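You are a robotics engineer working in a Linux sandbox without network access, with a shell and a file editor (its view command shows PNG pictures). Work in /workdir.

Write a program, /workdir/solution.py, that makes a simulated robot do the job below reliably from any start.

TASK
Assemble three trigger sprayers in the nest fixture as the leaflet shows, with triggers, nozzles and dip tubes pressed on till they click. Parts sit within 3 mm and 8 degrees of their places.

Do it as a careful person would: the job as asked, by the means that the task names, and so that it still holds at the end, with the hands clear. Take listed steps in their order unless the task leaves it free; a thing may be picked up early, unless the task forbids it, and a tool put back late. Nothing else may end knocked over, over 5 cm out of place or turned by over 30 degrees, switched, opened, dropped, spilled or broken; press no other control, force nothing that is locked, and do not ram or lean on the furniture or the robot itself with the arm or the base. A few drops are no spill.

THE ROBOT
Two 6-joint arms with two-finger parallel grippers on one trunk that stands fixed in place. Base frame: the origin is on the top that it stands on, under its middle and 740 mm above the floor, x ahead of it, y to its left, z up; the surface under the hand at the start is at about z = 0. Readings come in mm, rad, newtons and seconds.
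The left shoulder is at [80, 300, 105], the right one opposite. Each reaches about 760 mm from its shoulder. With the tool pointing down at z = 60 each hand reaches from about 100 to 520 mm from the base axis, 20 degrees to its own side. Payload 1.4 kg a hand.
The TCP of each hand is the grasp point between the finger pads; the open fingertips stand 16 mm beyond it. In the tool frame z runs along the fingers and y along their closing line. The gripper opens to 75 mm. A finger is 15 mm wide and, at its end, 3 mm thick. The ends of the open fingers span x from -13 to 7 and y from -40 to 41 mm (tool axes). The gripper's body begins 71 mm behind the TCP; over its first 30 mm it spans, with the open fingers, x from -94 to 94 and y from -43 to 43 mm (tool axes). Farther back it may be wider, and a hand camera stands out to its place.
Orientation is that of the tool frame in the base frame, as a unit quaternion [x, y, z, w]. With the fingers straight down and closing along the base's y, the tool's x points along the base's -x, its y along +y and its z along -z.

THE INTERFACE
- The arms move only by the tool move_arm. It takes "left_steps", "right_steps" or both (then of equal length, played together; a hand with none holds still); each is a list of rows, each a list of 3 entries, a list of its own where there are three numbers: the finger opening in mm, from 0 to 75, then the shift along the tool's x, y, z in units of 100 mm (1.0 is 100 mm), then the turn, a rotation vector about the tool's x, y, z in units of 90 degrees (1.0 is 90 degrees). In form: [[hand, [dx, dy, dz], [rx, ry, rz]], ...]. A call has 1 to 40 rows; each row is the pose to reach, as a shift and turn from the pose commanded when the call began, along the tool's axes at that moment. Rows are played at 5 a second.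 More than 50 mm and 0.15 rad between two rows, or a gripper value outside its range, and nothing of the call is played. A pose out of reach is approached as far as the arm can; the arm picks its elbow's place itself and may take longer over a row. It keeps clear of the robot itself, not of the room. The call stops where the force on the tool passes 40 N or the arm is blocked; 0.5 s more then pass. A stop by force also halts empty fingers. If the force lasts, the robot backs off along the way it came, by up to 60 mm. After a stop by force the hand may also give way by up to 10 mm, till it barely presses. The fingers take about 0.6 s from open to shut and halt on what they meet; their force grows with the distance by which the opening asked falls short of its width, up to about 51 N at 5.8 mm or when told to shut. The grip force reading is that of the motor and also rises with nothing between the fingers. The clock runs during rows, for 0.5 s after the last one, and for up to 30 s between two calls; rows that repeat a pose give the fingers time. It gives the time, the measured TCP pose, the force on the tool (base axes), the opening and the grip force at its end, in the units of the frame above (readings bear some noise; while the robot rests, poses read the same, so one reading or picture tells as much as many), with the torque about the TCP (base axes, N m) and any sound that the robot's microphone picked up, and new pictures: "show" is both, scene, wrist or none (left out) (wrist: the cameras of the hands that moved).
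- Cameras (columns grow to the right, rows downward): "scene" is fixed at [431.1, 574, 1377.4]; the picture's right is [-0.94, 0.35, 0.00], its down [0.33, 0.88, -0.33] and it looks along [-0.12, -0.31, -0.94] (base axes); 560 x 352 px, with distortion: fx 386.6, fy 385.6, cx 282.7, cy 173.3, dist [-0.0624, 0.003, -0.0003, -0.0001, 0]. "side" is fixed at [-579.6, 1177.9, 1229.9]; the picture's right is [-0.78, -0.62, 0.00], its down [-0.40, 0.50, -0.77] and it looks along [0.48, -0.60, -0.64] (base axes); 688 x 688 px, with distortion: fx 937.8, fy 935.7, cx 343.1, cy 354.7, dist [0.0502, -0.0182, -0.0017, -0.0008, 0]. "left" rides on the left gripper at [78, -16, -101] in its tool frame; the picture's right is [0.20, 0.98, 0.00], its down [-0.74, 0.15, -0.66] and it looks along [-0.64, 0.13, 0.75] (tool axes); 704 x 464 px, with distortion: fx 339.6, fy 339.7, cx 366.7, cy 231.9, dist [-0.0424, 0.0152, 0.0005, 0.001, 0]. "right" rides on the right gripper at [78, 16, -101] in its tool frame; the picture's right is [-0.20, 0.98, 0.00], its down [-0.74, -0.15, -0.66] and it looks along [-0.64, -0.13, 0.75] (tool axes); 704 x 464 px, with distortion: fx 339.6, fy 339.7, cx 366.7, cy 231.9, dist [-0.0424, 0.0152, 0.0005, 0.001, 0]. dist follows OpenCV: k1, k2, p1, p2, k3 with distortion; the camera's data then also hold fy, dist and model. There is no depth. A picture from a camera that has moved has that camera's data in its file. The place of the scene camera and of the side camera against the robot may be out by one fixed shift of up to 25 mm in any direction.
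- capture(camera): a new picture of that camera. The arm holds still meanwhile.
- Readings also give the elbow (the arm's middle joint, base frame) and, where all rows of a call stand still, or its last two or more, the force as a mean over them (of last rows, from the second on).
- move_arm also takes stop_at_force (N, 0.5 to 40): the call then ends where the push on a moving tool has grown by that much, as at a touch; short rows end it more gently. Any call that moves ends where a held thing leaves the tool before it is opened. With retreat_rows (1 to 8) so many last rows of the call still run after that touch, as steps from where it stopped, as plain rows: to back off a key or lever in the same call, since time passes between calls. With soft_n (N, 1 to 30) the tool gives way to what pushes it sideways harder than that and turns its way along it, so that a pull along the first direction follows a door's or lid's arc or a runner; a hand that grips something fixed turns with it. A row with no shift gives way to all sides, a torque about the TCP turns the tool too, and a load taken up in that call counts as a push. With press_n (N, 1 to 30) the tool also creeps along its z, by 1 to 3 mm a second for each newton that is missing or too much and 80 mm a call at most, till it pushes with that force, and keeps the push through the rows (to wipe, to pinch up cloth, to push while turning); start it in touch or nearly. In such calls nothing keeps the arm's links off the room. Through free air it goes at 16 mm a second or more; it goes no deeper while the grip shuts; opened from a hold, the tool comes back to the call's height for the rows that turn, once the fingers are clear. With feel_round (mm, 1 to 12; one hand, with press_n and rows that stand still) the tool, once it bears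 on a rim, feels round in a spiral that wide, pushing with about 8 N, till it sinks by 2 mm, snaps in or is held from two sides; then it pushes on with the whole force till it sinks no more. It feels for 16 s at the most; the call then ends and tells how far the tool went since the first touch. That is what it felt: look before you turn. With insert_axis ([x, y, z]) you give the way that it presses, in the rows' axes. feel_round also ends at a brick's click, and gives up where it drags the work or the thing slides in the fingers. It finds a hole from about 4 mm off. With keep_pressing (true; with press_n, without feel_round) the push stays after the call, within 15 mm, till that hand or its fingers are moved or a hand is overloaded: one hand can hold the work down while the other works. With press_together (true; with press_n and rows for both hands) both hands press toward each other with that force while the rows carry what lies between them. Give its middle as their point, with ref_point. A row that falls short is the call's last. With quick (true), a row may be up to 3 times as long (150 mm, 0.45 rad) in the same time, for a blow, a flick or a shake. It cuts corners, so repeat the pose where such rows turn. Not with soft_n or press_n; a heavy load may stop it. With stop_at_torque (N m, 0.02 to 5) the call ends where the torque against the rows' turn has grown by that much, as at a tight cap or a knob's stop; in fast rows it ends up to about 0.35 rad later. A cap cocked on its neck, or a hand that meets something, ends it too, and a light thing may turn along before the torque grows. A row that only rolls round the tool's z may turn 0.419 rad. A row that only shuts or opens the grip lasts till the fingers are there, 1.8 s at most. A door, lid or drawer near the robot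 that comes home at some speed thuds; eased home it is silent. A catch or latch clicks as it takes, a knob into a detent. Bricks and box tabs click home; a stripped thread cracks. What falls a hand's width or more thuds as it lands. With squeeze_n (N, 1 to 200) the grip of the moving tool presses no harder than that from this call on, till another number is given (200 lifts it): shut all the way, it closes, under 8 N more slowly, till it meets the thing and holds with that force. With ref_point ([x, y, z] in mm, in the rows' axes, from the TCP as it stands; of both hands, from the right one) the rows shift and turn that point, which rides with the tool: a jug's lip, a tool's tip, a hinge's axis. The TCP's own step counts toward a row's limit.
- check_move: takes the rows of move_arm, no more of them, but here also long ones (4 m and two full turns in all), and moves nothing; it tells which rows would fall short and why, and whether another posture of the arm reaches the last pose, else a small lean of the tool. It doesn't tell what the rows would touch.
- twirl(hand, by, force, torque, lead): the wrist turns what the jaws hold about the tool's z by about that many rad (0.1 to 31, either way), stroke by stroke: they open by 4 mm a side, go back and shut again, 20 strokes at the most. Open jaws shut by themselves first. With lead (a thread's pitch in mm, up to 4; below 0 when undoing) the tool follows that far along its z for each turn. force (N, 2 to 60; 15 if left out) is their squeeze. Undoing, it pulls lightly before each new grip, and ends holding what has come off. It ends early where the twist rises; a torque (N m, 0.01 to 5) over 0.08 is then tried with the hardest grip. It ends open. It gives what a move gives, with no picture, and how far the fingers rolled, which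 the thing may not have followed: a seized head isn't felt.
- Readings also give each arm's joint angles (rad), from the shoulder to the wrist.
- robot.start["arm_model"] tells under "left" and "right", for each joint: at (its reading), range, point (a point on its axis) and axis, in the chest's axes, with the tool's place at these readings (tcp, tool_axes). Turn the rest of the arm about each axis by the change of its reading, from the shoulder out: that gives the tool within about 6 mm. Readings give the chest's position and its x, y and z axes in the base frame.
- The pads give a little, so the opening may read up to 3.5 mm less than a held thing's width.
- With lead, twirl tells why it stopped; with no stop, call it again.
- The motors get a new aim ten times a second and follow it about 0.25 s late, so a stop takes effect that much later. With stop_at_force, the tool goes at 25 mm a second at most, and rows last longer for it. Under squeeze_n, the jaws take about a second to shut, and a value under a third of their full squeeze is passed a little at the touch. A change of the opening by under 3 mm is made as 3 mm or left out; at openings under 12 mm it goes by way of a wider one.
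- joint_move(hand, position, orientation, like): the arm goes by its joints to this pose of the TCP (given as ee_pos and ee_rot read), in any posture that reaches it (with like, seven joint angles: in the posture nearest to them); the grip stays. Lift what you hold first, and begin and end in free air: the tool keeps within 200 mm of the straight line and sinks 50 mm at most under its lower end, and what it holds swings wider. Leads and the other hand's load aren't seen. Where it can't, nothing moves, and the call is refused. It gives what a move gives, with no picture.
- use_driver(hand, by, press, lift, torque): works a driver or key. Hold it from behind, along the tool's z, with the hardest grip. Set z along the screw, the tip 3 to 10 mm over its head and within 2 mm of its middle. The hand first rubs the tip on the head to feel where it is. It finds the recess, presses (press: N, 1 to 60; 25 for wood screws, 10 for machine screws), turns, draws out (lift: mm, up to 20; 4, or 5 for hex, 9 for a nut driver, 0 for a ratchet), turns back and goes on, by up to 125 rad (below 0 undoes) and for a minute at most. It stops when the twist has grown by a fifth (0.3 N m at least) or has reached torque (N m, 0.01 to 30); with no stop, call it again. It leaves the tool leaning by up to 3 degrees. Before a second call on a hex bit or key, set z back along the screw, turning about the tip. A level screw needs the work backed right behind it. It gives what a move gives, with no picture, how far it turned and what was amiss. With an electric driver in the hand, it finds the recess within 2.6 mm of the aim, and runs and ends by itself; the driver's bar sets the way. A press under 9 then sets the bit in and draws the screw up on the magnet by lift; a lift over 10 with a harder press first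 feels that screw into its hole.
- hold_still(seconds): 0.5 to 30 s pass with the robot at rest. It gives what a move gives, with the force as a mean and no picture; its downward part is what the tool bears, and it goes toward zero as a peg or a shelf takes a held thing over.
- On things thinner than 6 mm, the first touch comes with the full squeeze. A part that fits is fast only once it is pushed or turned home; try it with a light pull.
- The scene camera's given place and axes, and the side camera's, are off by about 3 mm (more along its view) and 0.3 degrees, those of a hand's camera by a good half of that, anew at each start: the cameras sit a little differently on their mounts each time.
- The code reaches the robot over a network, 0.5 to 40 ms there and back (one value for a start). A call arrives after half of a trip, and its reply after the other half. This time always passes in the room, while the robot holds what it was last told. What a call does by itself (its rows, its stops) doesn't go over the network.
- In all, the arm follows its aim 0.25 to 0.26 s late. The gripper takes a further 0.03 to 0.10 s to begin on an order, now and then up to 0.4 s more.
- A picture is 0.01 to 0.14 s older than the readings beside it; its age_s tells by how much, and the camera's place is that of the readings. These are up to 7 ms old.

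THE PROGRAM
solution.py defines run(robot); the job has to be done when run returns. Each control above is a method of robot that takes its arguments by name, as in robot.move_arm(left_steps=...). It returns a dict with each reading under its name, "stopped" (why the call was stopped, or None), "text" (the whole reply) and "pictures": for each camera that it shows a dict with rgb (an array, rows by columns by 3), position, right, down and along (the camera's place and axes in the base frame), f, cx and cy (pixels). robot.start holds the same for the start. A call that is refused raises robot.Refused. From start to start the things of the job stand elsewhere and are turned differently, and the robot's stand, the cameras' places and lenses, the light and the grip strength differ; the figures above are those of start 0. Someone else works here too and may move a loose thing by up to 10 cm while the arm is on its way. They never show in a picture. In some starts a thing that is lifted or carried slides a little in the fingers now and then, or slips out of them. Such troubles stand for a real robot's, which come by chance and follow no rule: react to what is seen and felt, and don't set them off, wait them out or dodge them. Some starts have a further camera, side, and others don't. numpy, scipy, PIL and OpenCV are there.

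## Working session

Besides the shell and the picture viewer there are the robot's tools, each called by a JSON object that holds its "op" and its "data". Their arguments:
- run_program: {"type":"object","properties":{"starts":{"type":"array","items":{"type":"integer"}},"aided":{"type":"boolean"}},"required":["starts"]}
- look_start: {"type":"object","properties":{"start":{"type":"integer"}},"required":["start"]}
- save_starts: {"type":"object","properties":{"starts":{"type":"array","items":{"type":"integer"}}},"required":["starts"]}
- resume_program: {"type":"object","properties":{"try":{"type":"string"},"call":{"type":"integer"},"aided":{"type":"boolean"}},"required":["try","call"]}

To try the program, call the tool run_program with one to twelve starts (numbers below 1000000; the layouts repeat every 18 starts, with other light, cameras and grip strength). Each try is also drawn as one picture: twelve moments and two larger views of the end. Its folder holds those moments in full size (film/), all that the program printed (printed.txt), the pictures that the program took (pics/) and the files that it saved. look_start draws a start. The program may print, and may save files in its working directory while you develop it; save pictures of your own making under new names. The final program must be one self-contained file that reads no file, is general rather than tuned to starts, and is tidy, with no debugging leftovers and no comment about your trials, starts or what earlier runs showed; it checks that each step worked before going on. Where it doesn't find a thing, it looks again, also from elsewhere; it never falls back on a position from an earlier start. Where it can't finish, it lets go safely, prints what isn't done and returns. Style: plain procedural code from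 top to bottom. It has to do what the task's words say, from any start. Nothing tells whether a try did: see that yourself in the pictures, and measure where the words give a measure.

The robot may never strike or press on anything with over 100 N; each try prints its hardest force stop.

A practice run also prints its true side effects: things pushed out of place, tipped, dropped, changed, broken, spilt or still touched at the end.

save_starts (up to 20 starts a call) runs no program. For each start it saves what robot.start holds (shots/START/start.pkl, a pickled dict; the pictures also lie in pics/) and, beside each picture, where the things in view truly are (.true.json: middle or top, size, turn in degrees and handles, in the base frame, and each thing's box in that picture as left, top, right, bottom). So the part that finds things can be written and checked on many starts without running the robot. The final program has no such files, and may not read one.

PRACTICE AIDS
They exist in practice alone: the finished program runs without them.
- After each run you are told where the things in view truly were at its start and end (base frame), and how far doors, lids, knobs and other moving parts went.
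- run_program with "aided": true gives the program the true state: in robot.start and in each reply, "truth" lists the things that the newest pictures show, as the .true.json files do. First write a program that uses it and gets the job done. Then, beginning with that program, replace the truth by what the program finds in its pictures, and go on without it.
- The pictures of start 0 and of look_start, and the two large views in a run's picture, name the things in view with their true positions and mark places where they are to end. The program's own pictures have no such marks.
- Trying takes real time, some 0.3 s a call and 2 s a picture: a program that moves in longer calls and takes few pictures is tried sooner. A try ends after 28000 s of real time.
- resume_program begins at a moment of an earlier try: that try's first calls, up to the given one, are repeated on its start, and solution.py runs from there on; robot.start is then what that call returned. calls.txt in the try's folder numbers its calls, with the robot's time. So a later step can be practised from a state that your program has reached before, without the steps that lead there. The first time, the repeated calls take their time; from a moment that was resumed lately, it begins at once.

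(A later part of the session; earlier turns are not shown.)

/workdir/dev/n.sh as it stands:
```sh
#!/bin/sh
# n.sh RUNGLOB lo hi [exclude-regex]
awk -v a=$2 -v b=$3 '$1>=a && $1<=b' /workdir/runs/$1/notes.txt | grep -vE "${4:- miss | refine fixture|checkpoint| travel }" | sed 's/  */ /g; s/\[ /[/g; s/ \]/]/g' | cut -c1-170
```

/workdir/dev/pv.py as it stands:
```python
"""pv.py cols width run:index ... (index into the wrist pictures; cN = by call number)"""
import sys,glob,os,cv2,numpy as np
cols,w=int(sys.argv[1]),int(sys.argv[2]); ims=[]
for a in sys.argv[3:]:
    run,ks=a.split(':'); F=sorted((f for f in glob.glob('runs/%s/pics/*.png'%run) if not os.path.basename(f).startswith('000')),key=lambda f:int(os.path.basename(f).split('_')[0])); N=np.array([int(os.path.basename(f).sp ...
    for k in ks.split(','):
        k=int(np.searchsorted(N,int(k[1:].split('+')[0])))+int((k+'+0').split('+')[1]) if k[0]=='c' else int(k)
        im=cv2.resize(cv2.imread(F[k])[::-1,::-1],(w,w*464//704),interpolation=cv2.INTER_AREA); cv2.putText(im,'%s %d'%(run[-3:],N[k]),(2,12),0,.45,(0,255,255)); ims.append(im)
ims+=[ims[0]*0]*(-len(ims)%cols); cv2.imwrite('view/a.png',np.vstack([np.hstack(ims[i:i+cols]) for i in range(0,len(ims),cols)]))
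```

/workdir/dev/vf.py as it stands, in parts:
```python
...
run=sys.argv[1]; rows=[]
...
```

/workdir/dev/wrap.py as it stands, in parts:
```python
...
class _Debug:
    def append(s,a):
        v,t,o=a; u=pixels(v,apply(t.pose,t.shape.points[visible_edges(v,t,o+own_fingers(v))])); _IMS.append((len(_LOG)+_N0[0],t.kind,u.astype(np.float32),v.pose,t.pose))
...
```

View /workdir/view/a.png

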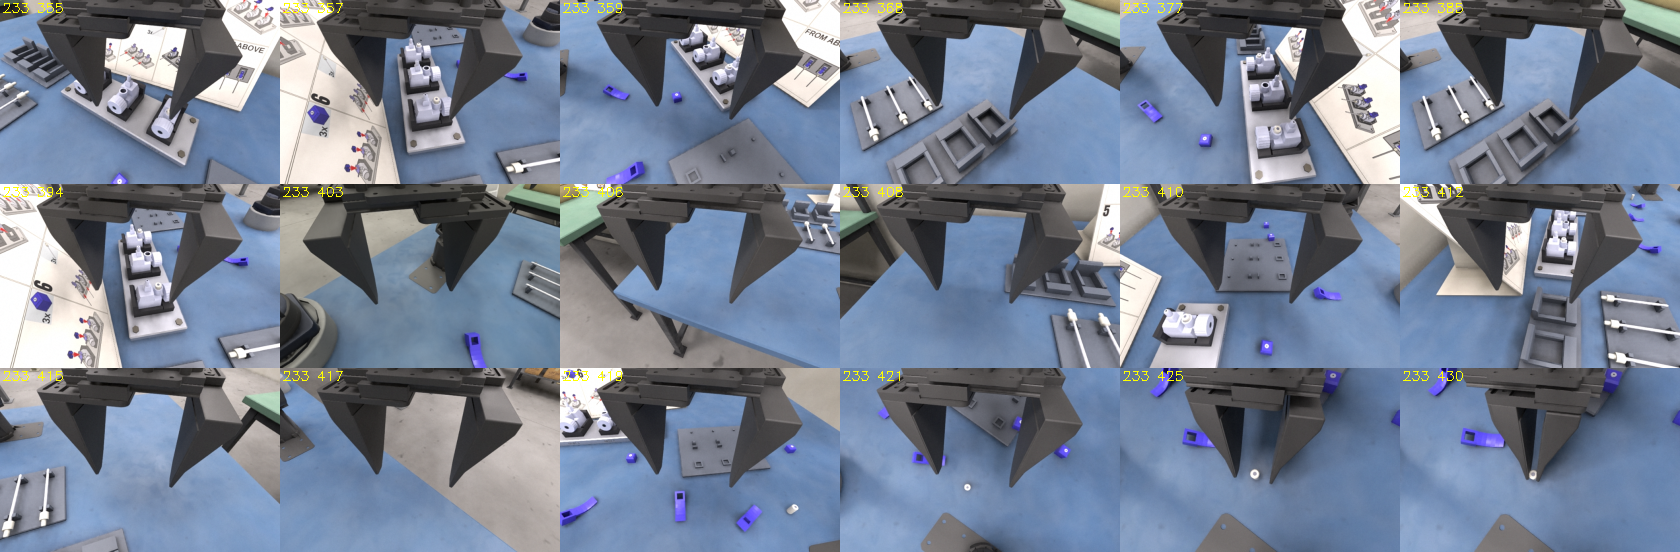

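{"op": "run_program", "data": {"starts": [233,242,243,244,245,246,247], "aided": true}}

```text
start 233: the program ran to its end; ended at 1237 s after 743 calls; force stops 0; side effects: none; picture: runs/041_start233/film.png
truly, at the start (base frame, mm): sprayer body middle [311.0, 224.0, 35.0], turned -70.0 degrees; pump piston middle [387.0, -206.0, 18.0], turned 34.0 degrees; sprayer body middle [333.0, 597.0, 32.0], turned 93.0 degrees; pump piston middle [148.0, -207.0, 10.0], turned 174.0 degrees; sprayer body middle [507.0, 477.0, 35.0], turned -9.0 degrees; pump piston middle [240.0, 189.0, 10.0], turned -114.0 degrees; blue trigger middle [184.0, -16.0, 7.0], turned -94.0 degrees; blue nozzle middle [408.0, -26.0, 16.0], turned -151.0 degrees; dip tube middle [285.0, 434.0, 20.0], turned -90.0 degrees; blue trigger middle [148.0, -129.0, 7.0], turned 31.0 degrees; blue nozzle middle [322.0, 9.0, 8.0], turned -74.0 degrees; dip tube middle [285.0, 386.0, 20.0], turned -90.0 degrees; blue trigger middle [196.0, 152.0, 7.0], turned 46.0 degrees; blue nozzle middle [287.0, -217.0, 16.0], turned 13.0 degrees; dip tube middle [285.0, 338.0, 20.0], turned -90.0 degrees; leaflet middle [617.0, 155.0, 133.0], turned -81.0 degrees
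truly, at the end (base frame, mm): sprayer body middle [422.0, 234.0, 51.0], turned -90.0 degrees; pump piston middle [417.0, 65.0, 61.0], turned 13.0 degrees; sprayer body middle [422.0, 65.0, 51.0], turned -90.0 degrees; pump piston middle [418.0, 150.0, 61.0], turned -3.0 degrees; sprayer body middle [422.0, 150.0, 51.0], turned -90.0 degrees; pump piston middle [417.0, 234.0, 61.0], turned -113.0 degrees; blue trigger middle [420.0, 235.0, 76.0], turned -90.0 degrees; blue nozzle middle [435.0, 65.0, 84.0], turned -180.0 degrees; dip tube middle [344.0, 65.0, 45.0], turned -90.0 degrees; blue trigger middle [420.0, 150.0, 76.0], turned -90.0 degrees; blue nozzle middle [435.0, 234.0, 84.0], turned 90.0 degrees; dip tube middle [344.0, 150.0, 45.0], turned -91.0 degrees; blue trigger middle [420.0, 65.0, 76.0], turned -90.0 degrees; blue nozzle middle [435.0, 150.0, 84.0], turned 89.0 degrees; dip tube middle [344.0, 234.0, 45.0], turned -90.0 degrees
VERDICT OK ['0.52', '0.54', '0.68']
calls 742 pics 167 cpu 104 MB 380 SWEEP:250 FORGET:250,262,647 PUT ASIDE:221,242 MAKE ROOM:208,208,229,229,250,258 WEDGED:671 STOP:646

start 242: the program ran to its end; ended at 1158 s after 731 calls; force stops 0; side effects: none; picture: runs/041_start242/film.png
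truly, at the start (base frame, mm): sprayer body middle [153.0, 113.0, 15.0], turned -154.0 degrees; pump piston middle [445.0, -137.0, 10.0], turned 95.0 degrees; sprayer body middle [310.0, 178.0, 32.0], turned 4.0 degrees; pump piston middle [234.0, 59.0, 10.0], turned 164.0 degrees; sprayer body middle [224.0, 182.0, 35.0], turned -115.0 degrees; pump piston middle [293.0, 15.0, 10.0], turned 90.0 degrees; blue trigger middle [233.0, -30.0, 7.0], turned 60.0 degrees; blue nozzle middle [36.0, -88.0, 8.0], turned -179.0 degrees; dip tube middle [235.0, 384.0, 20.0], turned -90.0 degrees; blue trigger middle [208.0, 108.0, 7.0], turned 125.0 degrees; blue nozzle middle [404.0, -114.0, 8.0], turned -156.0 degrees; dip tube middle [235.0, 336.0, 20.0], turned -90.0 degrees; blue trigger middle [304.0, -163.0, 15.0], turned -147.0 degrees; blue nozzle middle [281.0, 89.0, 8.0], turned 72.0 degrees; dip tube middle [235.0, 288.0, 20.0], turned -90.0 degrees; leaflet middle [585.0, 158.0, 133.0], turned -85.0 degrees
truly, at the end (base frame, mm): sprayer body middle [372.0, 99.0, 51.0], turned -90.0 degrees; pump piston middle [367.0, 15.0, 61.0], turned 120.0 degrees; sprayer body middle [372.0, 15.0, 51.0], turned -90.0 degrees; pump piston middle [368.0, 185.0, 61.0], turned -133.0 degrees; sprayer body middle [372.0, 185.0, 51.0], turned -90.0 degrees; pump piston middle [367.0, 100.0, 61.0], turned 150.0 degrees; blue trigger middle [370.0, 15.0, 76.0], turned -90.0 degrees; blue nozzle middle [385.0, 99.0, 84.0], turned 179.0 degrees; dip tube middle [294.0, 99.0, 45.0], turned -90.0 degrees; blue trigger middle [370.0, 185.0, 76.0], turned -90.0 degrees; blue nozzle middle [385.0, 15.0, 84.0], turned -91.0 degrees; dip tube middle [294.0, 15.0, 45.0], turned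 -90.0 degrees; blue trigger middle [370.0, 99.0, 76.0], turned -90.0 degrees; blue nozzle middle [385.0, 185.0, 84.0], turned 179.0 degrees; dip tube middle [294.0, 185.0, 45.0], turned -91.0 degrees
VERDICT OK ['0.54', '0.55', '0.50']
calls 730 pics 161 cpu 95 MB 330 FORGET:99 RETRY:224,260,269,277,285,293,301,597 PUT ASIDE:302 WEDGED:596

start 243: the program ran to its end; ended at 1060 s after 677 calls; force stops 0; side effects: none; picture: runs/041_start243/film.png
truly, at the start (base frame, mm): sprayer body middle [299.0, 554.0, 35.0], turned 2.0 degrees; pump piston middle [361.0, -269.0, 10.0], turned 33.0 degrees; sprayer body middle [220.0, 507.0, 32.0], turned 2.0 degrees; pump piston middle [451.0, -26.0, 10.0], turned 174.0 degrees; sprayer body middle [299.0, 175.0, 35.0], turned 112.0 degrees; pump piston middle [472.0, -103.0, 10.0], turned 174.0 degrees; blue trigger middle [261.0, -250.0, 8.0], turned 157.0 degrees; blue nozzle middle [374.0, -143.0, 16.0], turned -153.0 degrees; dip tube middle [285.0, 434.0, 20.0], turned -90.0 degrees; blue trigger middle [155.0, 120.0, 7.0], turned 101.0 degrees; blue nozzle middle [281.0, 80.0, 8.0], turned -120.0 degrees; dip tube middle [285.0, 386.0, 20.0], turned -90.0 degrees; blue trigger middle [514.0, -267.0, 7.0], turned -32.0 degrees; blue nozzle middle [435.0, -108.0, 9.0], turned 76.0 degrees; dip tube middle [285.0, 338.0, 20.0], turned -90.0 degrees; leaflet middle [620.0, 123.0, 133.0], turned -83.0 degrees
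truly, at the end (base frame, mm): sprayer body middle [422.0, 235.0, 51.0], turned -90.0 degrees; pump piston middle [417.0, 64.0, 61.0], turned 31.0 degrees; sprayer body middle [422.0, 150.0, 51.0], turned -90.0 degrees; pump piston middle [417.0, 235.0, 61.0], turned -149.0 degrees; sprayer body middle [422.0, 65.0, 51.0], turned -90.0 degrees; pump piston middle [417.0, 150.0, 61.0], turned -150.0 degrees; blue trigger middle [420.0, 235.0, 76.0], turned -90.0 degrees; blue nozzle middle [435.0, 65.0, 84.0], turned -179.0 degrees; dip tube middle [344.0, 64.0, 45.0], turned -90.0 degrees; blue trigger middle [420.0, 150.0, 76.0], turned -90.0 degrees; blue nozzle middle [435.0, 235.0, 84.0], turned -90.0 degrees; dip tube middle [344.0, 150.0, 45.0], turned -90.0 degrees; blue trigger middle [420.0, 65.0, 76.0], turned -90.0 degrees; blue nozzle middle [435.0, 150.0, 84.0], turned 89.0 degrees; dip tube middle [344.0, 235.0, 45.0], turned -90.0 degrees
VERDICT OK ['0.52', '0.53', '0.52']
calls 676 pics 147 cpu 94 MB 324 FORGET:361 SLID:90 out of reach:663 STOP:360

start 244: the program ran to its end; ended at 1073 s after 681 calls; force stops 0; side effects: none; picture: runs/041_start244/film.png
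truly, at the start (base frame, mm): sprayer body middle [592.0, 396.0, 35.0], turned -75.0 degrees; pump piston middle [342.0, -147.0, 18.0], turned -32.0 degrees; sprayer body middle [288.0, 564.0, 32.0], turned -177.0 degrees; pump piston middle [182.0, -248.0, 10.0], turned -149.0 degrees; sprayer body middle [205.0, 30.0, 35.0], turned 131.0 degrees; pump piston middle [293.0, -327.0, 10.0], turned 67.0 degrees; blue trigger middle [220.0, -264.0, 8.0], turned 116.0 degrees; blue nozzle middle [487.0, -122.0, 8.0], turned -7.0 degrees; dip tube middle [285.0, 384.0, 20.0], turned -90.0 degrees; blue trigger middle [308.0, 113.0, 7.0], turned -130.0 degrees; blue nozzle middle [490.0, -86.0, 8.0], turned 94.0 degrees; dip tube middle [285.0, 336.0, 20.0], turned -90.0 degrees; blue trigger middle [501.0, -232.0, 7.0], turned -88.0 degrees; blue nozzle middle [182.0, -176.0, 8.0], turned -89.0 degrees; dip tube middle [285.0, 288.0, 20.0], turned -90.0 degrees; leaflet middle [645.0, 59.0, 133.0], turned -96.0 degrees
truly, at the end (base frame, mm): sprayer body middle [422.0, 185.0, 51.0], turned -90.0 degrees; pump piston middle [417.0, 15.0, 61.0], turned -64.0 degrees; sprayer body middle [422.0, 15.0, 51.0], turned -90.0 degrees; pump piston middle [417.0, 185.0, 61.0], turned -90.0 degrees; sprayer body middle [422.0, 100.0, 51.0], turned -90.0 degrees; pump piston middle [417.0, 100.0, 61.0], turned 85.0 degrees; blue trigger middle [420.0, 100.0, 76.0], turned -90.0 degrees; blue nozzle middle [435.0, 185.0, 84.0], turned -2.0 degrees; dip tube middle [344.0, 100.0, 45.0], turned -90.0 degrees; blue trigger middle [420.0, 185.0, 76.0], turned -90.0 degrees; blue nozzle middle [435.0, 100.0, 84.0], turned -180.0 degrees; dip tube middle [344.0, 15.0, 45.0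], turned -90.0 degrees; blue trigger middle [420.0, 15.0, 76.0], turned -90.0 degrees; blue nozzle middle [435.0, 15.0, 84.0], turned -89.0 degrees; dip tube middle [344.0, 185.0, 45.0], turned -90.0 degrees
VERDICT OK ['0.56', '0.55', '0.56']
calls 680 pics 148 cpu 89 MB 322 RETRY:172,210,309,631 PUT ASIDE:632

start 245: the program ran to its end; ended at 1294 s after 796 calls; force stops 0; side effects: none; picture: runs/041_start245/film.png
truly, at the start (base frame, mm): sprayer body middle [303.0, 562.0, 35.0], turned 12.0 degrees; pump piston middle [295.0, 153.0, 10.0], turned 142.0 degrees; sprayer body middle [323.0, 301.0, 35.0], turned 129.0 degrees; pump piston middle [467.0, -67.0, 10.0], turned 84.0 degrees; sprayer body middle [299.0, 102.0, 35.0], turned 88.0 degrees; pump piston middle [159.0, 235.0, 10.0], turned -82.0 degrees; blue trigger middle [98.0, 85.0, 7.0], turned -97.0 degrees; blue nozzle middle [160.0, 31.0, 8.0], turned -129.0 degrees; dip tube middle [285.0, 484.0, 20.0], turned -90.0 degrees; blue trigger middle [336.0, -259.0, 7.0], turned -140.0 degrees; blue nozzle middle [358.0, 97.0, 8.0], turned 156.0 degrees; dip tube middle [285.0, 436.0, 20.0], turned -90.0 degrees; blue trigger middle [204.0, -203.0, 7.0], turned -31.0 degrees; blue nozzle middle [223.0, 99.0, 8.0], turned -172.0 degrees; dip tube middle [285.0, 388.0, 20.0], turned -90.0 degrees; leaflet middle [639.0, 146.0, 133.0], turned -97.0 degrees
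truly, at the end (base frame, mm): sprayer body middle [422.0, 285.0, 51.0], turned -90.0 degrees; pump piston middle [417.0, 286.0, 61.0], turned 179.0 degrees; sprayer body middle [422.0, 115.0, 51.0], turned -90.0 degrees; pump piston middle [418.0, 200.0, 61.0], turned 116.0 degrees; sprayer body middle [422.0, 200.0, 51.0], turned -90.0 degrees; pump piston middle [417.0, 114.0, 61.0], turned 63.0 degrees; blue trigger middle [420.0, 286.0, 76.0], turned -91.0 degrees; blue nozzle middle [435.0, 285.0, 84.0], turned -91.0 degrees; dip tube middle [344.0, 115.0, 45.0], turned -90.0 degrees; blue trigger middle [420.0, 115.0, 76.0], turned -90.0 degrees; blue nozzle middle [435.0, 115.0, 84.0], turned 179.0 degrees; dip tube middle [344.0, 200.0, 45.0], turned -90.0 degrees; blue trigger middle [420.0, 200.0, 76.0], turned -91.0 degrees; blue nozzle middle [435.0, 200.0, 84.0], turned -91.0 degrees; dip tube middle [344.0, 286.0, 45.0], turned -90.0 degrees
VERDICT OK ['0.54', '0.53', '0.51']
calls 795 pics 176 cpu 101 MB 327 FORGET:242,281,483 FAILED:278 FLIPPED:285 STOP:241,482

start 246: the program ran to its end; ended at 1046 s after 657 calls; force stops 0; side effects: none; picture: runs/041_start246/film.png
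truly, at the start (base frame, mm): sprayer body middle [348.0, 92.0, 35.0], turned 144.0 degrees; pump piston middle [272.0, -71.0, 10.0], turned -100.0 degrees; sprayer body middle [254.0, 153.0, 35.0], turned -48.0 degrees; pump piston middle [446.0, -218.0, 10.0], turned -151.0 degrees; sprayer body middle [291.0, 443.0, 35.0], turned 178.0 degrees; pump piston middle [527.0, -291.0, 10.0], turned 144.0 degrees; blue trigger middle [223.0, -252.0, 7.0], turned -13.0 degrees; blue nozzle middle [329.0, -68.0, 8.0], turned 137.0 degrees; dip tube middle [285.0, 334.0, 20.0], turned -90.0 degrees; blue trigger middle [172.0, 127.0, 7.0], turned -148.0 degrees; blue nozzle middle [260.0, 80.0, 8.0], turned -143.0 degrees; dip tube middle [285.0, 286.0, 20.0], turned -90.0 degrees; blue trigger middle [308.0, -360.0, 7.0], turned -97.0 degrees; blue nozzle middle [289.0, 33.0, 8.0], turned -100.0 degrees; dip tube middle [285.0, 238.0, 20.0], turned -90.0 degrees; leaflet middle [618.0, 9.0, 133.0], turned -87.0 degrees
truly, at the end (base frame, mm): sprayer body middle [422.0, 49.0, 51.0], turned -90.0 degrees; pump piston middle [417.0, 135.0, 61.0], turned -43.0 degrees; sprayer body middle [422.0, 135.0, 51.0], turned -90.0 degrees; pump piston middle [417.0, -35.0, 61.0], turned -158.0 degrees; sprayer body middle [422.0, -35.0, 51.0], turned -90.0 degrees; pump piston middle [418.0, 49.0, 61.0], turned 148.0 degrees; blue trigger middle [420.0, 50.0, 76.0], turned -90.0 degrees; blue nozzle middle [435.0, 49.0, 84.0], turned 179.0 degrees; dip tube middle [344.0, 49.0, 45.0], turned -91.0 degrees; blue trigger middle [420.0, 134.0, 76.0], turned -90.0 degrees; blue nozzle middle [435.0, 135.0, 84.0], turned -90.0 degrees; dip tube middle [344.0, 135.0, 45.0],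 turned -91.0 degrees; blue trigger middle [420.0, -35.0, 76.0], turned -90.0 degrees; blue nozzle middle [435.0, -35.0, 84.0], turned -179.0 degrees; dip tube middle [344.0, -35.0, 45.0], turned -90.0 degrees
VERDICT OK ['0.57', '0.49', '0.50']
calls 656 pics 143 cpu 89 MB 331 RETRY:229,238

start 247: the program ran to its end; ended at 1008 s after 656 calls; force stops 0; side effects: none; picture: runs/041_start247/film.png
truly, at the start (base frame, mm): sprayer body middle [312.0, 564.0, 35.0], turned -164.0 degrees; sprayer body middle [213.0, 151.0, 35.0], turned 13.0 degrees; pump piston middle [484.0, -48.0, 10.0], turned 55.0 degrees; sprayer body middle [561.0, 390.0, 35.0], turned 19.0 degrees; pump piston middle [102.0, -41.0, 10.0], turned -107.0 degrees; blue trigger middle [329.0, -322.0, 7.0], turned -1.0 degrees; blue nozzle middle [236.0, 234.0, 8.0], turned -150.0 degrees; dip tube middle [285.0, 434.0, 20.0], turned -90.0 degrees; blue trigger middle [167.0, -68.0, 7.0], turned -52.0 degrees; blue nozzle middle [122.0, 71.0, 8.0], turned 1.0 degrees; dip tube middle [285.0, 386.0, 20.0], turned -90.0 degrees; blue trigger middle [296.0, 98.0, 7.0], turned -14.0 degrees; blue nozzle middle [509.0, -118.0, 8.0], turned 13.0 degrees; dip tube middle [285.0, 338.0, 20.0], turned -90.0 degrees; leaflet middle [631.0, 124.0, 133.0], turned -87.0 degrees
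truly, at the end (base frame, mm): sprayer body middle [422.0, 235.0, 51.0], turned -90.0 degrees; sprayer body middle [422.0, 65.0, 51.0], turned -90.0 degrees; pump piston middle [417.0, 149.0, 61.0], turned 69.0 degrees; sprayer body middle [422.0, 149.0, 51.0], turned -90.0 degrees; pump piston middle [417.0, 65.0, 61.0], turned 20.0 degrees; blue trigger middle [420.0, 65.0, 76.0], turned -90.0 degrees; blue nozzle middle [435.0, 149.0, 84.0], turned -91.0 degrees; dip tube middle [344.0, 65.0, 45.0], turned -90.0 degrees; blue trigger middle [420.0, 235.0, 76.0], turned -90.0 degrees; blue nozzle middle [435.0, 235.0, 84.0], turned 90.0 degrees; dip tube middle [344.0, 150.0, 45.0], turned -90.0 degrees; blue trigger middle [420.0, 150.0, 76.0], turned -91.0 degrees; blue nozzle middle [435.0, 65.0, 84.0], turned 90.0 degrees; dip tube middle [344.0, 235.0, 45.0], turned -90.0 degrees
VERDICT OK ['0.51', '0.51', '0.50']
calls 655 pics 141 cpu 63 MB 327
```

```bash
cd /workdir && cp dev/final_v3.py.txt solution.py; grep -E "candidate piston|stock|PLAN piston|SWEEP|MAKE ROOM|FORGET" runs/041_start233/notes.txt | awk '!/candidate/ || $NF>0.1' | cut -c1-110; echo; dev/n.sh 041_start242 246 345 'miss|travel|refine|belief| in ' | cut -c1-120; grep -n "^SURE\|^LIKELY\|LIKELY, SURE\|SURE, LIKELY" src/*.py; sed -n '/^def missing/,/^$/p' src/*.py
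```

```text
47 candidate piston [ 390. -205.   17.] 3 0.80
47 candidate piston [240. 191.   9.] 3 0.72
47 candidate piston [396.  62.  39.] 3 0.14
47 candidate piston [ 150. -202.    9.] 1 0.31
47 candidate piston [ 144. -217.    9.] 1 0.31
47 candidate piston [393.  47.  39.] 3 0.51
47 stock ['stand', 'leaflet', 'parts tray', 'fixture', 'rack', 'body tray'] [0, 0, 0, 0, 0]
153 PLAN piston [ 387.6 -205.6    8.3] right 1.99 False
180 PLAN piston [240.4 189.2   0.4] left 2.06 False
208 MAKE ROOM piston [384.5  68.8  18.6] inf
208 MAKE ROOM nozzle [408.3 -25.7   8.2] 0.02
229 MAKE ROOM piston [384.5  68.8  18.6] inf
229 MAKE ROOM nozzle [322.2   9.1   0.2] 0.11
250 MAKE ROOM piston [384.5  68.8  18.6] inf
250 SWEEP piston inf [8. 0. 0.]
250 PLAN piston [384.5  68.8  18.6] left inf False
250 FORGET piston [384.5  58.8   0. ] 0.51
256 candidate piston [465.   8.   9.] 2 0.19
258 candidate piston [423.   8.   9.] 1 0.23
258 candidate piston [462.   8.   9.] 2 0.27
258 candidate piston [30. 56.  9.] 1 0.47
258 candidate piston [459. 167.  63.] 3 0.30
258 MAKE ROOM piston [12.5 67.8  6.4] 10.24
258 PLAN piston [12.5 67.8  6.4] left 10.24 False
262 FORGET piston [19.3 60.4  0. ] 0.47
270 candidate piston [-54. -46.   9.] 1 0.21
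272 candidate piston [-54. -46.   9.] 1 0.21
272 candidate piston [486. 344.   9.] 1 0.18
276 candidate piston [441. 299.   9.] 1 0.39
276 candidate piston [456. 287.  25.] 1 0.52
276 candidate piston [489. 350.   9.] 2 0.39
276 candidate piston [471. 299.   9.] 1 0.48
276 candidate piston [501. 359.   9.] 2 0.35
279 candidate piston [ 147. -205.    9.] 1 0.74
279 PLAN piston [ 149.4 -207.7    0. ] left 14.99 False
647 FORGET tube [323.7 150.8   0. ] 1.00

251 grip piston [0.3 0.2 0.5 -0.1 -0. 0.1] 8.00 9.60 [-0.1 -0.3 2.1]
252 held piston 0.55 [0.7 0.5 0.4 -0.8 0.3 0.4]
255 held piston 0.60 [-0. 0. 0.1 -0.1 -0.2 0.1]
257 held piston 0.55 [0.4 0.1 0. -0.5 1.1 0.3]
260 FED piston (0, 0) 15.43 [-0.6 1. 10.]
260 RETRY
263 held piston 0.51 [-0. 0.1 0. 0.2 -0.1 -0.]
265 held piston 0.53 [0. -0. 0.1 -0.1 -0.1 0.1]
269 FED piston (0.6, 0) 14.95 [-3. 0.1 12.7]
269 RETRY
272 held piston 0.56 [0.1 -0.2 0.2 -0. 0.1 0.1]
274 held piston 0.55 [0.5 -0. 0. -0.3 1.2 0.2]
277 FED piston (1.6, 0) 13.93 [-1.6 -0.8 7.5]
277 RETRY
280 held piston 0.56 [0. -0. -0. 0. 0. -0.]
282 held piston 0.54 [0.4 -0. 0. -0.3 1. 0.2]
285 FED piston (-1.2, 0) 15.01 [-1.5 -1.8 7.5]
285 RETRY
288 held piston 0.57 [0.1 -0.2 0.1 0.4 0.2 -0.2]
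290 held piston 0.58 [0.7 0.2 -0.1 -0.4 1.9 0.2]
293 FED piston (0, 1.3) 15.15 [-1.3 0.8 9.2]
293 RETRY
296 held piston 0.64 [0.2 -0.1 -0. 0.3 0.5 -0.1]
298 held piston 0.56 [0.2 -0.1 0.1 -0. 0.5 0.]
301 FED piston (0, -1.3) 15.62 [-2.5 1.6 11.1]
301 RETRY
302 PUT ASIDE
304 held piston 0.55 [0.4 -0.1 -0.1 0.1 1. -0.1]
313 body 0.64 0.65 0.24 0.49
313 checkpoint
313 PLAN piston [528.5 -150.6 0.] right 4.10 False
316 dot 0.78 0.51199836
324 grip piston [-1.3 0.2 -0.4 -0.1 -0.2 -0.1] 8.00 9.60 [-0.1 -0.2 0.1]
325 held piston 0.63 [-1.7 -0.1 -1.1 0.5 -0. -0.2]
328 held piston 0.43 [0.3 -0.1 0. 0.2 1. -0.1]
330 held piston 0.39 [0.2 -0. 0. 0.3 0.6 -0.1]
336 FED piston (0, 0) 5.51 [-0.1 0.7 2.2]
341 body 0.59 0.64 0.26 0.53
341 result piston 0.59 [0. 0.1 -0. -0.1 -0.3 -0.]
341 dot 0.71 0.50491637
341 checkpoint
341 checkpoint
341 PLAN trigger [191.8 96.1 4.8] left 6.18 False
src/g_parts.py:22:LIKELY, SURE = 0.36, 0.55       # degrees of belief in a part
def missing(job, kind):
    return 3 - sum(part.kind == kind for part in job.parts)
```

```bash
cd /workdir && md5sum solution.py && sed -n 1,32p solution.py && grep -nE "open\(|pickle|truth|note\(|debug|print\(|^class |^import|^from" solution.py; grep -niE "#.*(start [0-9]|trial|earlier run|tried)" solution.py; sed -n '/^def carry_out/,$p' solution.py
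```

```text
74e850d7118633e5ecaf668fea5296bf  solution.py
"""Assemble three trigger sprayers in the nest fixture.

The hand cameras find the fixture, the trays and the loose parts by fitting edge
models to their pictures; the same fits calibrate the arms. Each part is then
picked, turned or passed on by way of the table where need be, lined up with its
seat by sight, pressed home and checked. Lengths are in mm, angles in rad, and a
pose is a 4 x 4 matrix.
"""
from types import SimpleNamespace as Record

import cv2
import numpy as np
from scipy.spatial import ConvexHull
from scipy.spatial.transform import Rotation

DEG = np.pi / 180
X, Y, Z = 0, 1, 2


# ---------------------------------------------------------------- poses

def turn(axis, angle):
    """Poses that turn by the given angles about one of the three axes."""
    angle = np.asarray(angle, float)
    i, j = (axis + 1) % 3, (axis + 2) % 3
    T = np.zeros(angle.shape + (4, 4)) + np.eye(4)
    T[..., i, i] = T[..., j, j] = np.cos(angle)
    T[..., j, i] = np.sin(angle)
    T[..., i, j] = -np.sin(angle)
    return T


9:from types import SimpleNamespace as Record
11:import cv2
12:import numpy as np
13:from scipy.spatial import ConvexHull
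14:from scipy.spatial.transform import Rotation
2446:            print(f"Not done: the sprayer in nest {3 - nest} lacks its {', '.join(lacking)}.")
2448:            print(f"Not done: the sprayer in nest {3 - nest} isn't seen to sit squarely.")
def carry_out(job, plan):
    arm, part = plan.arm, plan.part
    if not inspect(job, plan):
        return
    if plan.stroke is not None:
        sweep(job, arm, part, plan.stroke)
        return
    if not pick(job, arm, part):
        return
    choice = plan.nests and not plan.put and choose_seat(job, arm, plan.nests)
    if choice:
        insert(job, arm, choice)
    elif plan.put:
        set_down(job, arm, plan.put)
    if holding(job, arm):
        put_aside(job, arm)
        part.cleared = True
        if choice:
            settle(job, choice.nest)
    elif part.nest is not None:
        check_seated(job, arm, part)


def assemble(job, kind):
    """Fit a part of this kind in each nest. Where none can be had, look anew and ever wider."""
    widths = [500, 250, 130]
    for _ in range(40):
        while job.clues:
            search(job, *job.clues.pop())
        nests = open_nests(job, kind)
        loose = [part for part in job.parts if part.kind == kind and part.nest is None]
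        plan = Record(cost=np.inf)
        if nests and loose:
            plan = (kind == "body" and clear_nests(job)) or next_move(job, loose, nests)
        if plan.cost < np.inf:
            carry_out(job, plan)
        elif nests and widths:
            job.clues.append((kind, [job.last_seen[kind]], widths.pop(), ()))
            for part in loose:
                forget(job, part)
        else:
            return


def run(robot):
    job = Record(robot=robot, reply=robot.start, clicks=0,
                 furniture=[new_thing("stand", np.eye(4))], parts=[],
                 clues=[], mistakes=[], last_seen=dict.fromkeys(SEATS, MIDDLE),
                 arms=[new_arm("left", 1, robot.start), new_arm("right", -1, robot.start)])
    job.floor = height_map(job.furniture)
    survey(job)
    job.fixture = next((thing for thing in job.furniture if thing.kind == "fixture"), None)
    for kind in SEATS if job.fixture else ():
        assemble(job, kind)
    for nest in range(3):
        lacking = [kind for kind in SEATS if not seated(job, kind, nest)]
        if lacking:
            print(f"Not done: the sprayer in nest {3 - nest} lacks its {', '.join(lacking)}.")
        elif not settle(job, nest):
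            print(f"Not done: the sprayer in nest {3 - nest} isn't seen to sit squarely.")
    for arm in job.arms:
        park(job, arm)
```

{"op": "run_program", "data": {"starts": [1808,36009,540010,720011,900012,180013]}}

```text
start 1808: the program ran to its end; ended at 1132 s after 693 calls; force stops 0; side effects: none; picture: runs/042_start1808/film.png
truly, at the start (base frame, mm): sprayer body middle [153.0, 113.0, 15.0], turned -154.0 degrees; pump piston middle [445.0, -137.0, 10.0], turned 95.0 degrees; sprayer body middle [310.0, 178.0, 32.0], turned 4.0 degrees; pump piston middle [234.0, 59.0, 10.0], turned 164.0 degrees; sprayer body middle [224.0, 182.0, 35.0], turned -115.0 degrees; pump piston middle [293.0, 15.0, 10.0], turned 90.0 degrees; blue trigger middle [233.0, -30.0, 7.0], turned 60.0 degrees; blue nozzle middle [36.0, -88.0, 8.0], turned -179.0 degrees; dip tube middle [235.0, 384.0, 20.0], turned -90.0 degrees; blue trigger middle [208.0, 108.0, 7.0], turned 125.0 degrees; blue nozzle middle [404.0, -114.0, 8.0], turned -156.0 degrees; dip tube middle [235.0, 336.0, 20.0], turned -90.0 degrees; blue trigger middle [304.0, -163.0, 15.0], turned -147.0 degrees; blue nozzle middle [281.0, 89.0, 8.0], turned 72.0 degrees; dip tube middle [235.0, 288.0, 20.0], turned -90.0 degrees; leaflet middle [585.0, 158.0, 133.0], turned -85.0 degrees
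truly, at the end (base frame, mm): sprayer body middle [372.0, 99.0, 51.0], turned -90.0 degrees; pump piston middle [367.0, 14.0, 61.0], turned 60.0 degrees; sprayer body middle [372.0, 15.0, 51.0], turned -90.0 degrees; pump piston middle [367.0, 99.0, 61.0], turned -140.0 degrees; sprayer body middle [372.0, 185.0, 51.0], turned -90.0 degrees; pump piston middle [367.0, 185.0, 61.0], turned 137.0 degrees; blue trigger middle [370.0, 15.0, 76.0], turned -90.0 degrees; blue nozzle middle [385.0, 99.0, 84.0], turned 179.0 degrees; dip tube middle [294.0, 15.0, 45.0], turned -91.0 degrees; blue trigger middle [370.0, 100.0, 76.0], turned -91.0 degrees; blue nozzle middle [385.0, 15.0, 84.0], turned 180.0 degrees; dip tube middle [294.0, 185.0, 45.0], turned -90.0 degrees; blue trigger middle [370.0, 185.0, 76.0], turned -90.0 degrees; blue nozzle middle [385.0, 185.0, 84.0], turned 179.0 degrees; dip tube middle [294.0, 99.0, 45.0], turned -90.0 degrees

start 36009: the program ran to its end; ended at 1292 s after 782 calls; force stops 0; side effects: none; picture: runs/042_start36009/film.png
truly, at the start (base frame, mm): sprayer body middle [299.0, 554.0, 35.0], turned 2.0 degrees; pump piston middle [361.0, -269.0, 10.0], turned 33.0 degrees; sprayer body middle [220.0, 507.0, 32.0], turned 2.0 degrees; pump piston middle [451.0, -26.0, 10.0], turned 174.0 degrees; sprayer body middle [299.0, 175.0, 35.0], turned 112.0 degrees; pump piston middle [472.0, -103.0, 10.0], turned 174.0 degrees; blue trigger middle [261.0, -250.0, 8.0], turned 157.0 degrees; blue nozzle middle [374.0, -143.0, 16.0], turned -153.0 degrees; dip tube middle [285.0, 434.0, 20.0], turned -90.0 degrees; blue trigger middle [155.0, 120.0, 7.0], turned 101.0 degrees; blue nozzle middle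 [281.0, 80.0, 8.0], turned -120.0 degrees; dip tube middle [285.0, 386.0, 20.0], turned -90.0 degrees; blue trigger middle [514.0, -267.0, 7.0], turned -32.0 degrees; blue nozzle middle [435.0, -108.0, 9.0], turned 76.0 degrees; dip tube middle [285.0, 338.0, 20.0], turned -90.0 degrees; leaflet middle [620.0, 123.0, 133.0], turned -83.0 degrees
truly, at the end (base frame, mm): sprayer body middle [422.0, 235.0, 51.0], turned -90.0 degrees; pump piston middle [417.0, 65.0, 61.0], turned 39.0 degrees; sprayer body middle [422.0, 150.0, 51.0], turned -90.0 degrees; sprayer body middle [422.0, 65.0, 51.0], turned -90.0 degrees; pump piston middle [417.0, 150.0, 61.0], turned -148.0 degrees; blue trigger middle [420.0, 65.0, 76.0], turned -90.0 degrees; blue nozzle middle [435.0, 150.0, 84.0], turned -91.0 degrees; dip tube middle [344.0, 65.0, 45.0], turned -90.0 degrees; blue trigger middle [420.0, 235.0, 76.0], turned -91.0 degrees; blue nozzle middle [435.0, 235.0, 84.0], turned -90.0 degrees; dip tube middle [344.0, 150.0, 45.0], turned -89.0 degrees; blue trigger middle [420.0, 150.0, 76.0], turned -90.0 degrees; blue nozzle middle [435.0, 65.0, 84.0], turned 90.0 degrees; dip tube middle [344.0, 235.0, 45.0], turned -90.0 degrees

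start 540010: the program ran to its end; ended at 1050 s after 637 calls; force stops 0; side effects: none; picture: runs/042_start540010/film.png
truly, at the start (base frame, mm): sprayer body middle [592.0, 396.0, 35.0], turned -75.0 degrees; pump piston middle [342.0, -147.0, 18.0], turned -32.0 degrees; sprayer body middle [288.0, 564.0, 32.0], turned -177.0 degrees; pump piston middle [182.0, -248.0, 10.0], turned -149.0 degrees; sprayer body middle [205.0, 30.0, 35.0], turned 131.0 degrees; pump piston middle [293.0, -327.0, 10.0], turned 67.0 degrees; blue trigger middle [220.0, -264.0, 8.0], turned 116.0 degrees; blue nozzle middle [487.0, -122.0, 8.0], turned -7.0 degrees; dip tube middle [285.0, 384.0, 20.0], turned -90.0 degrees; blue trigger middle [308.0, 113.0, 7.0], turned -130.0 degrees; blue nozzle middle [490.0, -86.0, 8.0], turned 94.0 degrees; dip tube middle [285.0, 336.0, 20.0], turned -90.0 degrees; blue trigger middle [501.0, -232.0, 7.0], turned -88.0 degrees; blue nozzle middle [182.0, -176.0, 8.0], turned -89.0 degrees; dip tube middle [285.0, 288.0, 20.0], turned -90.0 degrees; leaflet middle [645.0, 59.0, 133.0], turned -96.0 degrees
truly, at the end (base frame, mm): sprayer body middle [422.0, 185.0, 51.0], turned -90.0 degrees; pump piston middle [417.0, 16.0, 61.0], turned -66.0 degrees; sprayer body middle [422.0, 15.0, 51.0], turned -90.0 degrees; sprayer body middle [422.0, 100.0, 51.0], turned -90.0 degrees; pump piston middle [418.0, 100.0, 61.0], turned 88.0 degrees; blue trigger middle [420.0, 100.0, 76.0], turned -90.0 degrees; blue nozzle middle [435.0, 185.0, 84.0], turned -1.0 degrees; dip tube middle [344.0, 185.0, 45.0], turned -90.0 degrees; blue trigger middle [420.0, 185.0, 76.0], turned -90.0 degrees; blue nozzle middle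 [435.0, 100.0, 84.0], turned 179.0 degrees; dip tube middle [344.0, 16.0, 45.0], turned -90.0 degrees; blue trigger middle [420.0, 15.0, 76.0], turned -90.0 degrees; blue nozzle middle [435.0, 15.0, 84.0], turned -90.0 degrees; dip tube middle [344.0, 100.0, 45.0], turned -90.0 degrees

start 720011: the program ran to its end; ended at 1036 s after 660 calls; force stops 0; side effects: none; picture: runs/042_start720011/film.png
truly, at the start (base frame, mm): sprayer body middle [303.0, 562.0, 35.0], turned 12.0 degrees; pump piston middle [295.0, 153.0, 10.0], turned 142.0 degrees; sprayer body middle [323.0, 301.0, 35.0], turned 129.0 degrees; pump piston middle [467.0, -67.0, 10.0], turned 84.0 degrees; sprayer body middle [299.0, 102.0, 35.0], turned 88.0 degrees; pump piston middle [159.0, 235.0, 10.0], turned -82.0 degrees; blue trigger middle [98.0, 85.0, 7.0], turned -97.0 degrees; blue nozzle middle [160.0, 31.0, 8.0], turned -129.0 degrees; dip tube middle [285.0, 484.0, 20.0], turned -90.0 degrees; blue trigger middle [336.0, -259.0, 7.0], turned -140.0 degrees; blue nozzle middle [358.0, 97.0, 8.0], turned 156.0 degrees; dip tube middle [285.0, 436.0, 20.0], turned -90.0 degrees; blue trigger middle [204.0, -203.0, 7.0], turned -31.0 degrees; blue nozzle middle [223.0, 99.0, 8.0], turned -172.0 degrees; dip tube middle [285.0, 388.0, 20.0], turned -90.0 degrees; leaflet middle [639.0, 146.0, 133.0], turned -97.0 degrees
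truly, at the end (base frame, mm): sprayer body middle [421.0, 285.0, 51.0], turned -90.0 degrees; pump piston middle [417.0, 285.0, 61.0], turned 171.0 degrees; sprayer body middle [422.0, 115.0, 51.0], turned -90.0 degrees; pump piston middle [417.0, 201.0, 61.0], turned 111.0 degrees; sprayer body middle [422.0, 200.0, 51.0], turned -90.0 degrees; pump piston middle [418.0, 115.0, 61.0], turned 92.0 degrees; blue trigger middle [420.0, 285.0, 76.0], turned -90.0 degrees; blue nozzle middle [435.0, 284.0, 84.0], turned -91.0 degrees; dip tube middle [344.0, 115.0, 45.0], turned -90.0 degrees; blue trigger middle [420.0, 115.0, 76.0], turned -90.0 degrees; blue nozzle middle [435.0, 115.0, 84.0], turned 180.0 degrees; dip tube middle [344.0, 201.0, 45.0], turned -90.0 degrees; blue trigger middle [420.0, 200.0, 76.0], turned -90.0 degrees; blue nozzle middle [435.0, 200.0, 84.0], turned -91.0 degrees; dip tube middle [344.0, 285.0, 45.0], turned -90.0 degrees

start 900012: the program ran to its end; ended at 1065 s after 660 calls; force stops 0; side effects: none; picture: runs/042_start900012/film.png
truly, at the start (base frame, mm): sprayer body middle [348.0, 92.0, 35.0], turned 144.0 degrees; pump piston middle [272.0, -71.0, 10.0], turned -100.0 degrees; sprayer body middle [254.0, 153.0, 35.0], turned -48.0 degrees; pump piston middle [446.0, -218.0, 10.0], turned -151.0 degrees; sprayer body middle [291.0, 443.0, 35.0], turned 178.0 degrees; pump piston middle [527.0, -291.0, 10.0], turned 144.0 degrees; blue trigger middle [223.0, -252.0, 7.0], turned -13.0 degrees; blue nozzle middle [329.0, -68.0, 8.0], turned 137.0 degrees; dip tube middle [285.0, 334.0, 20.0], turned -90.0 degrees; blue trigger middle [172.0, 127.0, 7.0], turned -148.0 degrees; blue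 nozzle middle [260.0, 80.0, 8.0], turned -143.0 degrees; dip tube middle [285.0, 286.0, 20.0], turned -90.0 degrees; blue trigger middle [308.0, -360.0, 7.0], turned -97.0 degrees; blue nozzle middle [289.0, 33.0, 8.0], turned -100.0 degrees; dip tube middle [285.0, 238.0, 20.0], turned -90.0 degrees; leaflet middle [618.0, 9.0, 133.0], turned -87.0 degrees
truly, at the end (base frame, mm): sprayer body middle [422.0, 50.0, 51.0], turned -90.0 degrees; pump piston middle [417.0, 135.0, 61.0], turned -34.0 degrees; sprayer body middle [422.0, 135.0, 51.0], turned -90.0 degrees; pump piston middle [417.0, -35.0, 61.0], turned -172.0 degrees; sprayer body middle [422.0, -35.0, 51.0], turned -90.0 degrees; pump piston middle [417.0, 49.0, 61.0], turned 139.0 degrees; blue trigger middle [420.0, 50.0, 76.0], turned -90.0 degrees; blue nozzle middle [435.0, 50.0, 84.0], turned 180.0 degrees; dip tube middle [344.0, 49.0, 45.0], turned -90.0 degrees; blue trigger middle [420.0, 135.0, 76.0], turned -90.0 degrees; blue nozzle middle [435.0, 135.0, 84.0], turned -91.0 degrees; dip tube middle [344.0, 134.0, 45.0], turned -90.0 degrees; blue trigger middle [420.0, -35.0, 76.0], turned -90.0 degrees; blue nozzle middle [435.0, -35.0, 84.0], turned -180.0 degrees; dip tube middle [344.0, -35.0, 45.0], turned -90.0 degrees

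start 180013: the program ran to its end; ended at 1211 s after 753 calls; force stops 0; side effects: none; picture: runs/042_start180013/film.png
truly, at the start (base frame, mm): sprayer body middle [312.0, 564.0, 35.0], turned -164.0 degrees; pump piston middle [343.0, 64.0, 10.0], turned -75.0 degrees; sprayer body middle [213.0, 151.0, 35.0], turned 13.0 degrees; pump piston middle [484.0, -48.0, 10.0], turned 55.0 degrees; sprayer body middle [561.0, 390.0, 35.0], turned 19.0 degrees; pump piston middle [102.0, -41.0, 10.0], turned -107.0 degrees; blue trigger middle [329.0, -322.0, 7.0], turned -1.0 degrees; blue nozzle middle [236.0, 234.0, 8.0], turned -150.0 degrees; dip tube middle [285.0, 434.0, 20.0], turned -90.0 degrees; blue trigger middle [167.0, -68.0, 7.0], turned -52.0 degrees; blue nozzle middle [122.0, 71.0, 8.0], turned 1.0 degrees; dip tube middle [285.0, 386.0, 20.0], turned -90.0 degrees; blue trigger middle [296.0, 98.0, 7.0], turned -14.0 degrees; blue nozzle middle [509.0, -118.0, 8.0], turned 13.0 degrees; dip tube middle [285.0, 338.0, 20.0], turned -90.0 degrees; leaflet middle [631.0, 124.0, 133.0], turned -87.0 degrees
truly, at the end (base frame, mm): sprayer body middle [422.0, 235.0, 51.0], turned -90.0 degrees; pump piston middle [417.0, 235.0, 61.0], turned -30.0 degrees; sprayer body middle [422.0, 65.0, 51.0], turned -90.0 degrees; pump piston middle [417.0, 149.0, 61.0], turned 70.0 degrees; sprayer body middle [422.0, 149.0, 51.0], turned -90.0 degrees; pump piston middle [417.0, 65.0, 61.0], turned -43.0 degrees; blue trigger middle [420.0, 234.0, 76.0], turned -90.0 degrees; blue nozzle middle [435.0, 149.0, 84.0], turned -90.0 degrees; dip tube middle [344.0, 65.0, 45.0], turned -90.0 degrees; blue trigger middle [420.0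, 65.0, 76.0], turned -90.0 degrees; blue nozzle middle [435.0, 235.0, 84.0], turned 90.0 degrees; dip tube middle [344.0, 234.0, 45.0], turned 90.0 degrees; blue trigger middle [420.0, 150.0, 76.0], turned -90.0 degrees; blue nozzle middle [435.0, 65.0, 84.0], turned 90.0 degrees; dip tube middle [344.0, 149.0, 45.0], turned -90.0 degrees
```

```bash
cd /workdir && cat runs/042_*/printed.txt | head; cat > /tmp/ev.py <<'EOF'
import subprocess,re,shutil
out=subprocess.run('python3 dev/vf.py 042 1808:372:100 36009:422:150 540010:422:100 720011:422:200 900012:422:50 180013:422:150',shell=True,capture_output=True,text=True).stdout
print(out); shutil.copy('view/a.png','view/dots.png')
args=['042_start180013:-2,-1']
for l in out.strip().split('\n'):
    s,line=l.split()
    for m in re.finditer(r'(?<=\.)gg(?=\.|[abc]\.)',line):
        k=20+m.end(); args.append('042_start%s:%d,%d'%(s,k-1,k)); print(s,k,end='; ')
subprocess.run('python3 dev/pv.py 6 280 '+' '.join(args),shell=True)
EOF
python3 /tmp/ev.py
```

```text
1808 .ggccccgg..ggaaa.gg..ggbbb.ggccccc.ggbbbbb.ggaaaaa.ggbbb.ggccc.ggg..ggaaa.ggaaa.ggccc..................ggbbb.ggg.ggbbb.ggg.gg.aa.ggg.ggcccabc
36009 .ggccc.ggbbb.gg..ggaaa.ggccc.ggbbb.ggaaaaa.ggg.ggccc.ggg..gg..ggbbb.ggg..ggg.ggaaa.ggccc.gg..ggg.ggbbbb.ggg.g..ggaaa.ggg.ggggc.ggg....ggggb.ggg.ggggaabc
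540010 .ggccc.ggbbb.ggg...ggg.ggaaa.ggaaa.ggbbb.ggccc.ggccc.ggaaa.ggg..ggbbb.ggaaa.ggbbb.ggccc.ggg.ggggc.ggg.ggggb.ggg.ggaaaabc
720011 .ggccc.gg...ggbbb.ggg.ggaaa.ggccc.ggbbb.ggaaa.ggccc.ggg.ggbbb.ggg.ggaaa.ggccc.ggbbbaggaaa.ggg.ggggggc.ggg.ggbgb.ggg.ggaaaabc
900012 .ggcccbggbbb.gg..ggaaa.ggccc.ggaaa.ggbbbbb.ggaaa.ggg.gg..ggccc.ggg.ggbbb.ggccc.ggbbb.ggaaa.ggg.ggccc.ggg.ggbbb.ggg.ggaaaabc
180013 .ggaaa.ggccc.gg..ggbbb.ggccc.ggbbb.gg..ggg..ggg.ggaaa.ggg...ggbbb.ggg.ggccc.ggg.ggaaa.ggccc.ggbbb.ggaaa.ggg.ggbbb.ggg.gg...ggg.ggccc.ggg.ggaaaabc

1808 39; 1808 145; 36009 35; 36009 80; 36009 111; 720011 29; 900012 35; 900012 75; 180013 35; 180013 57; 180013 140; 
```

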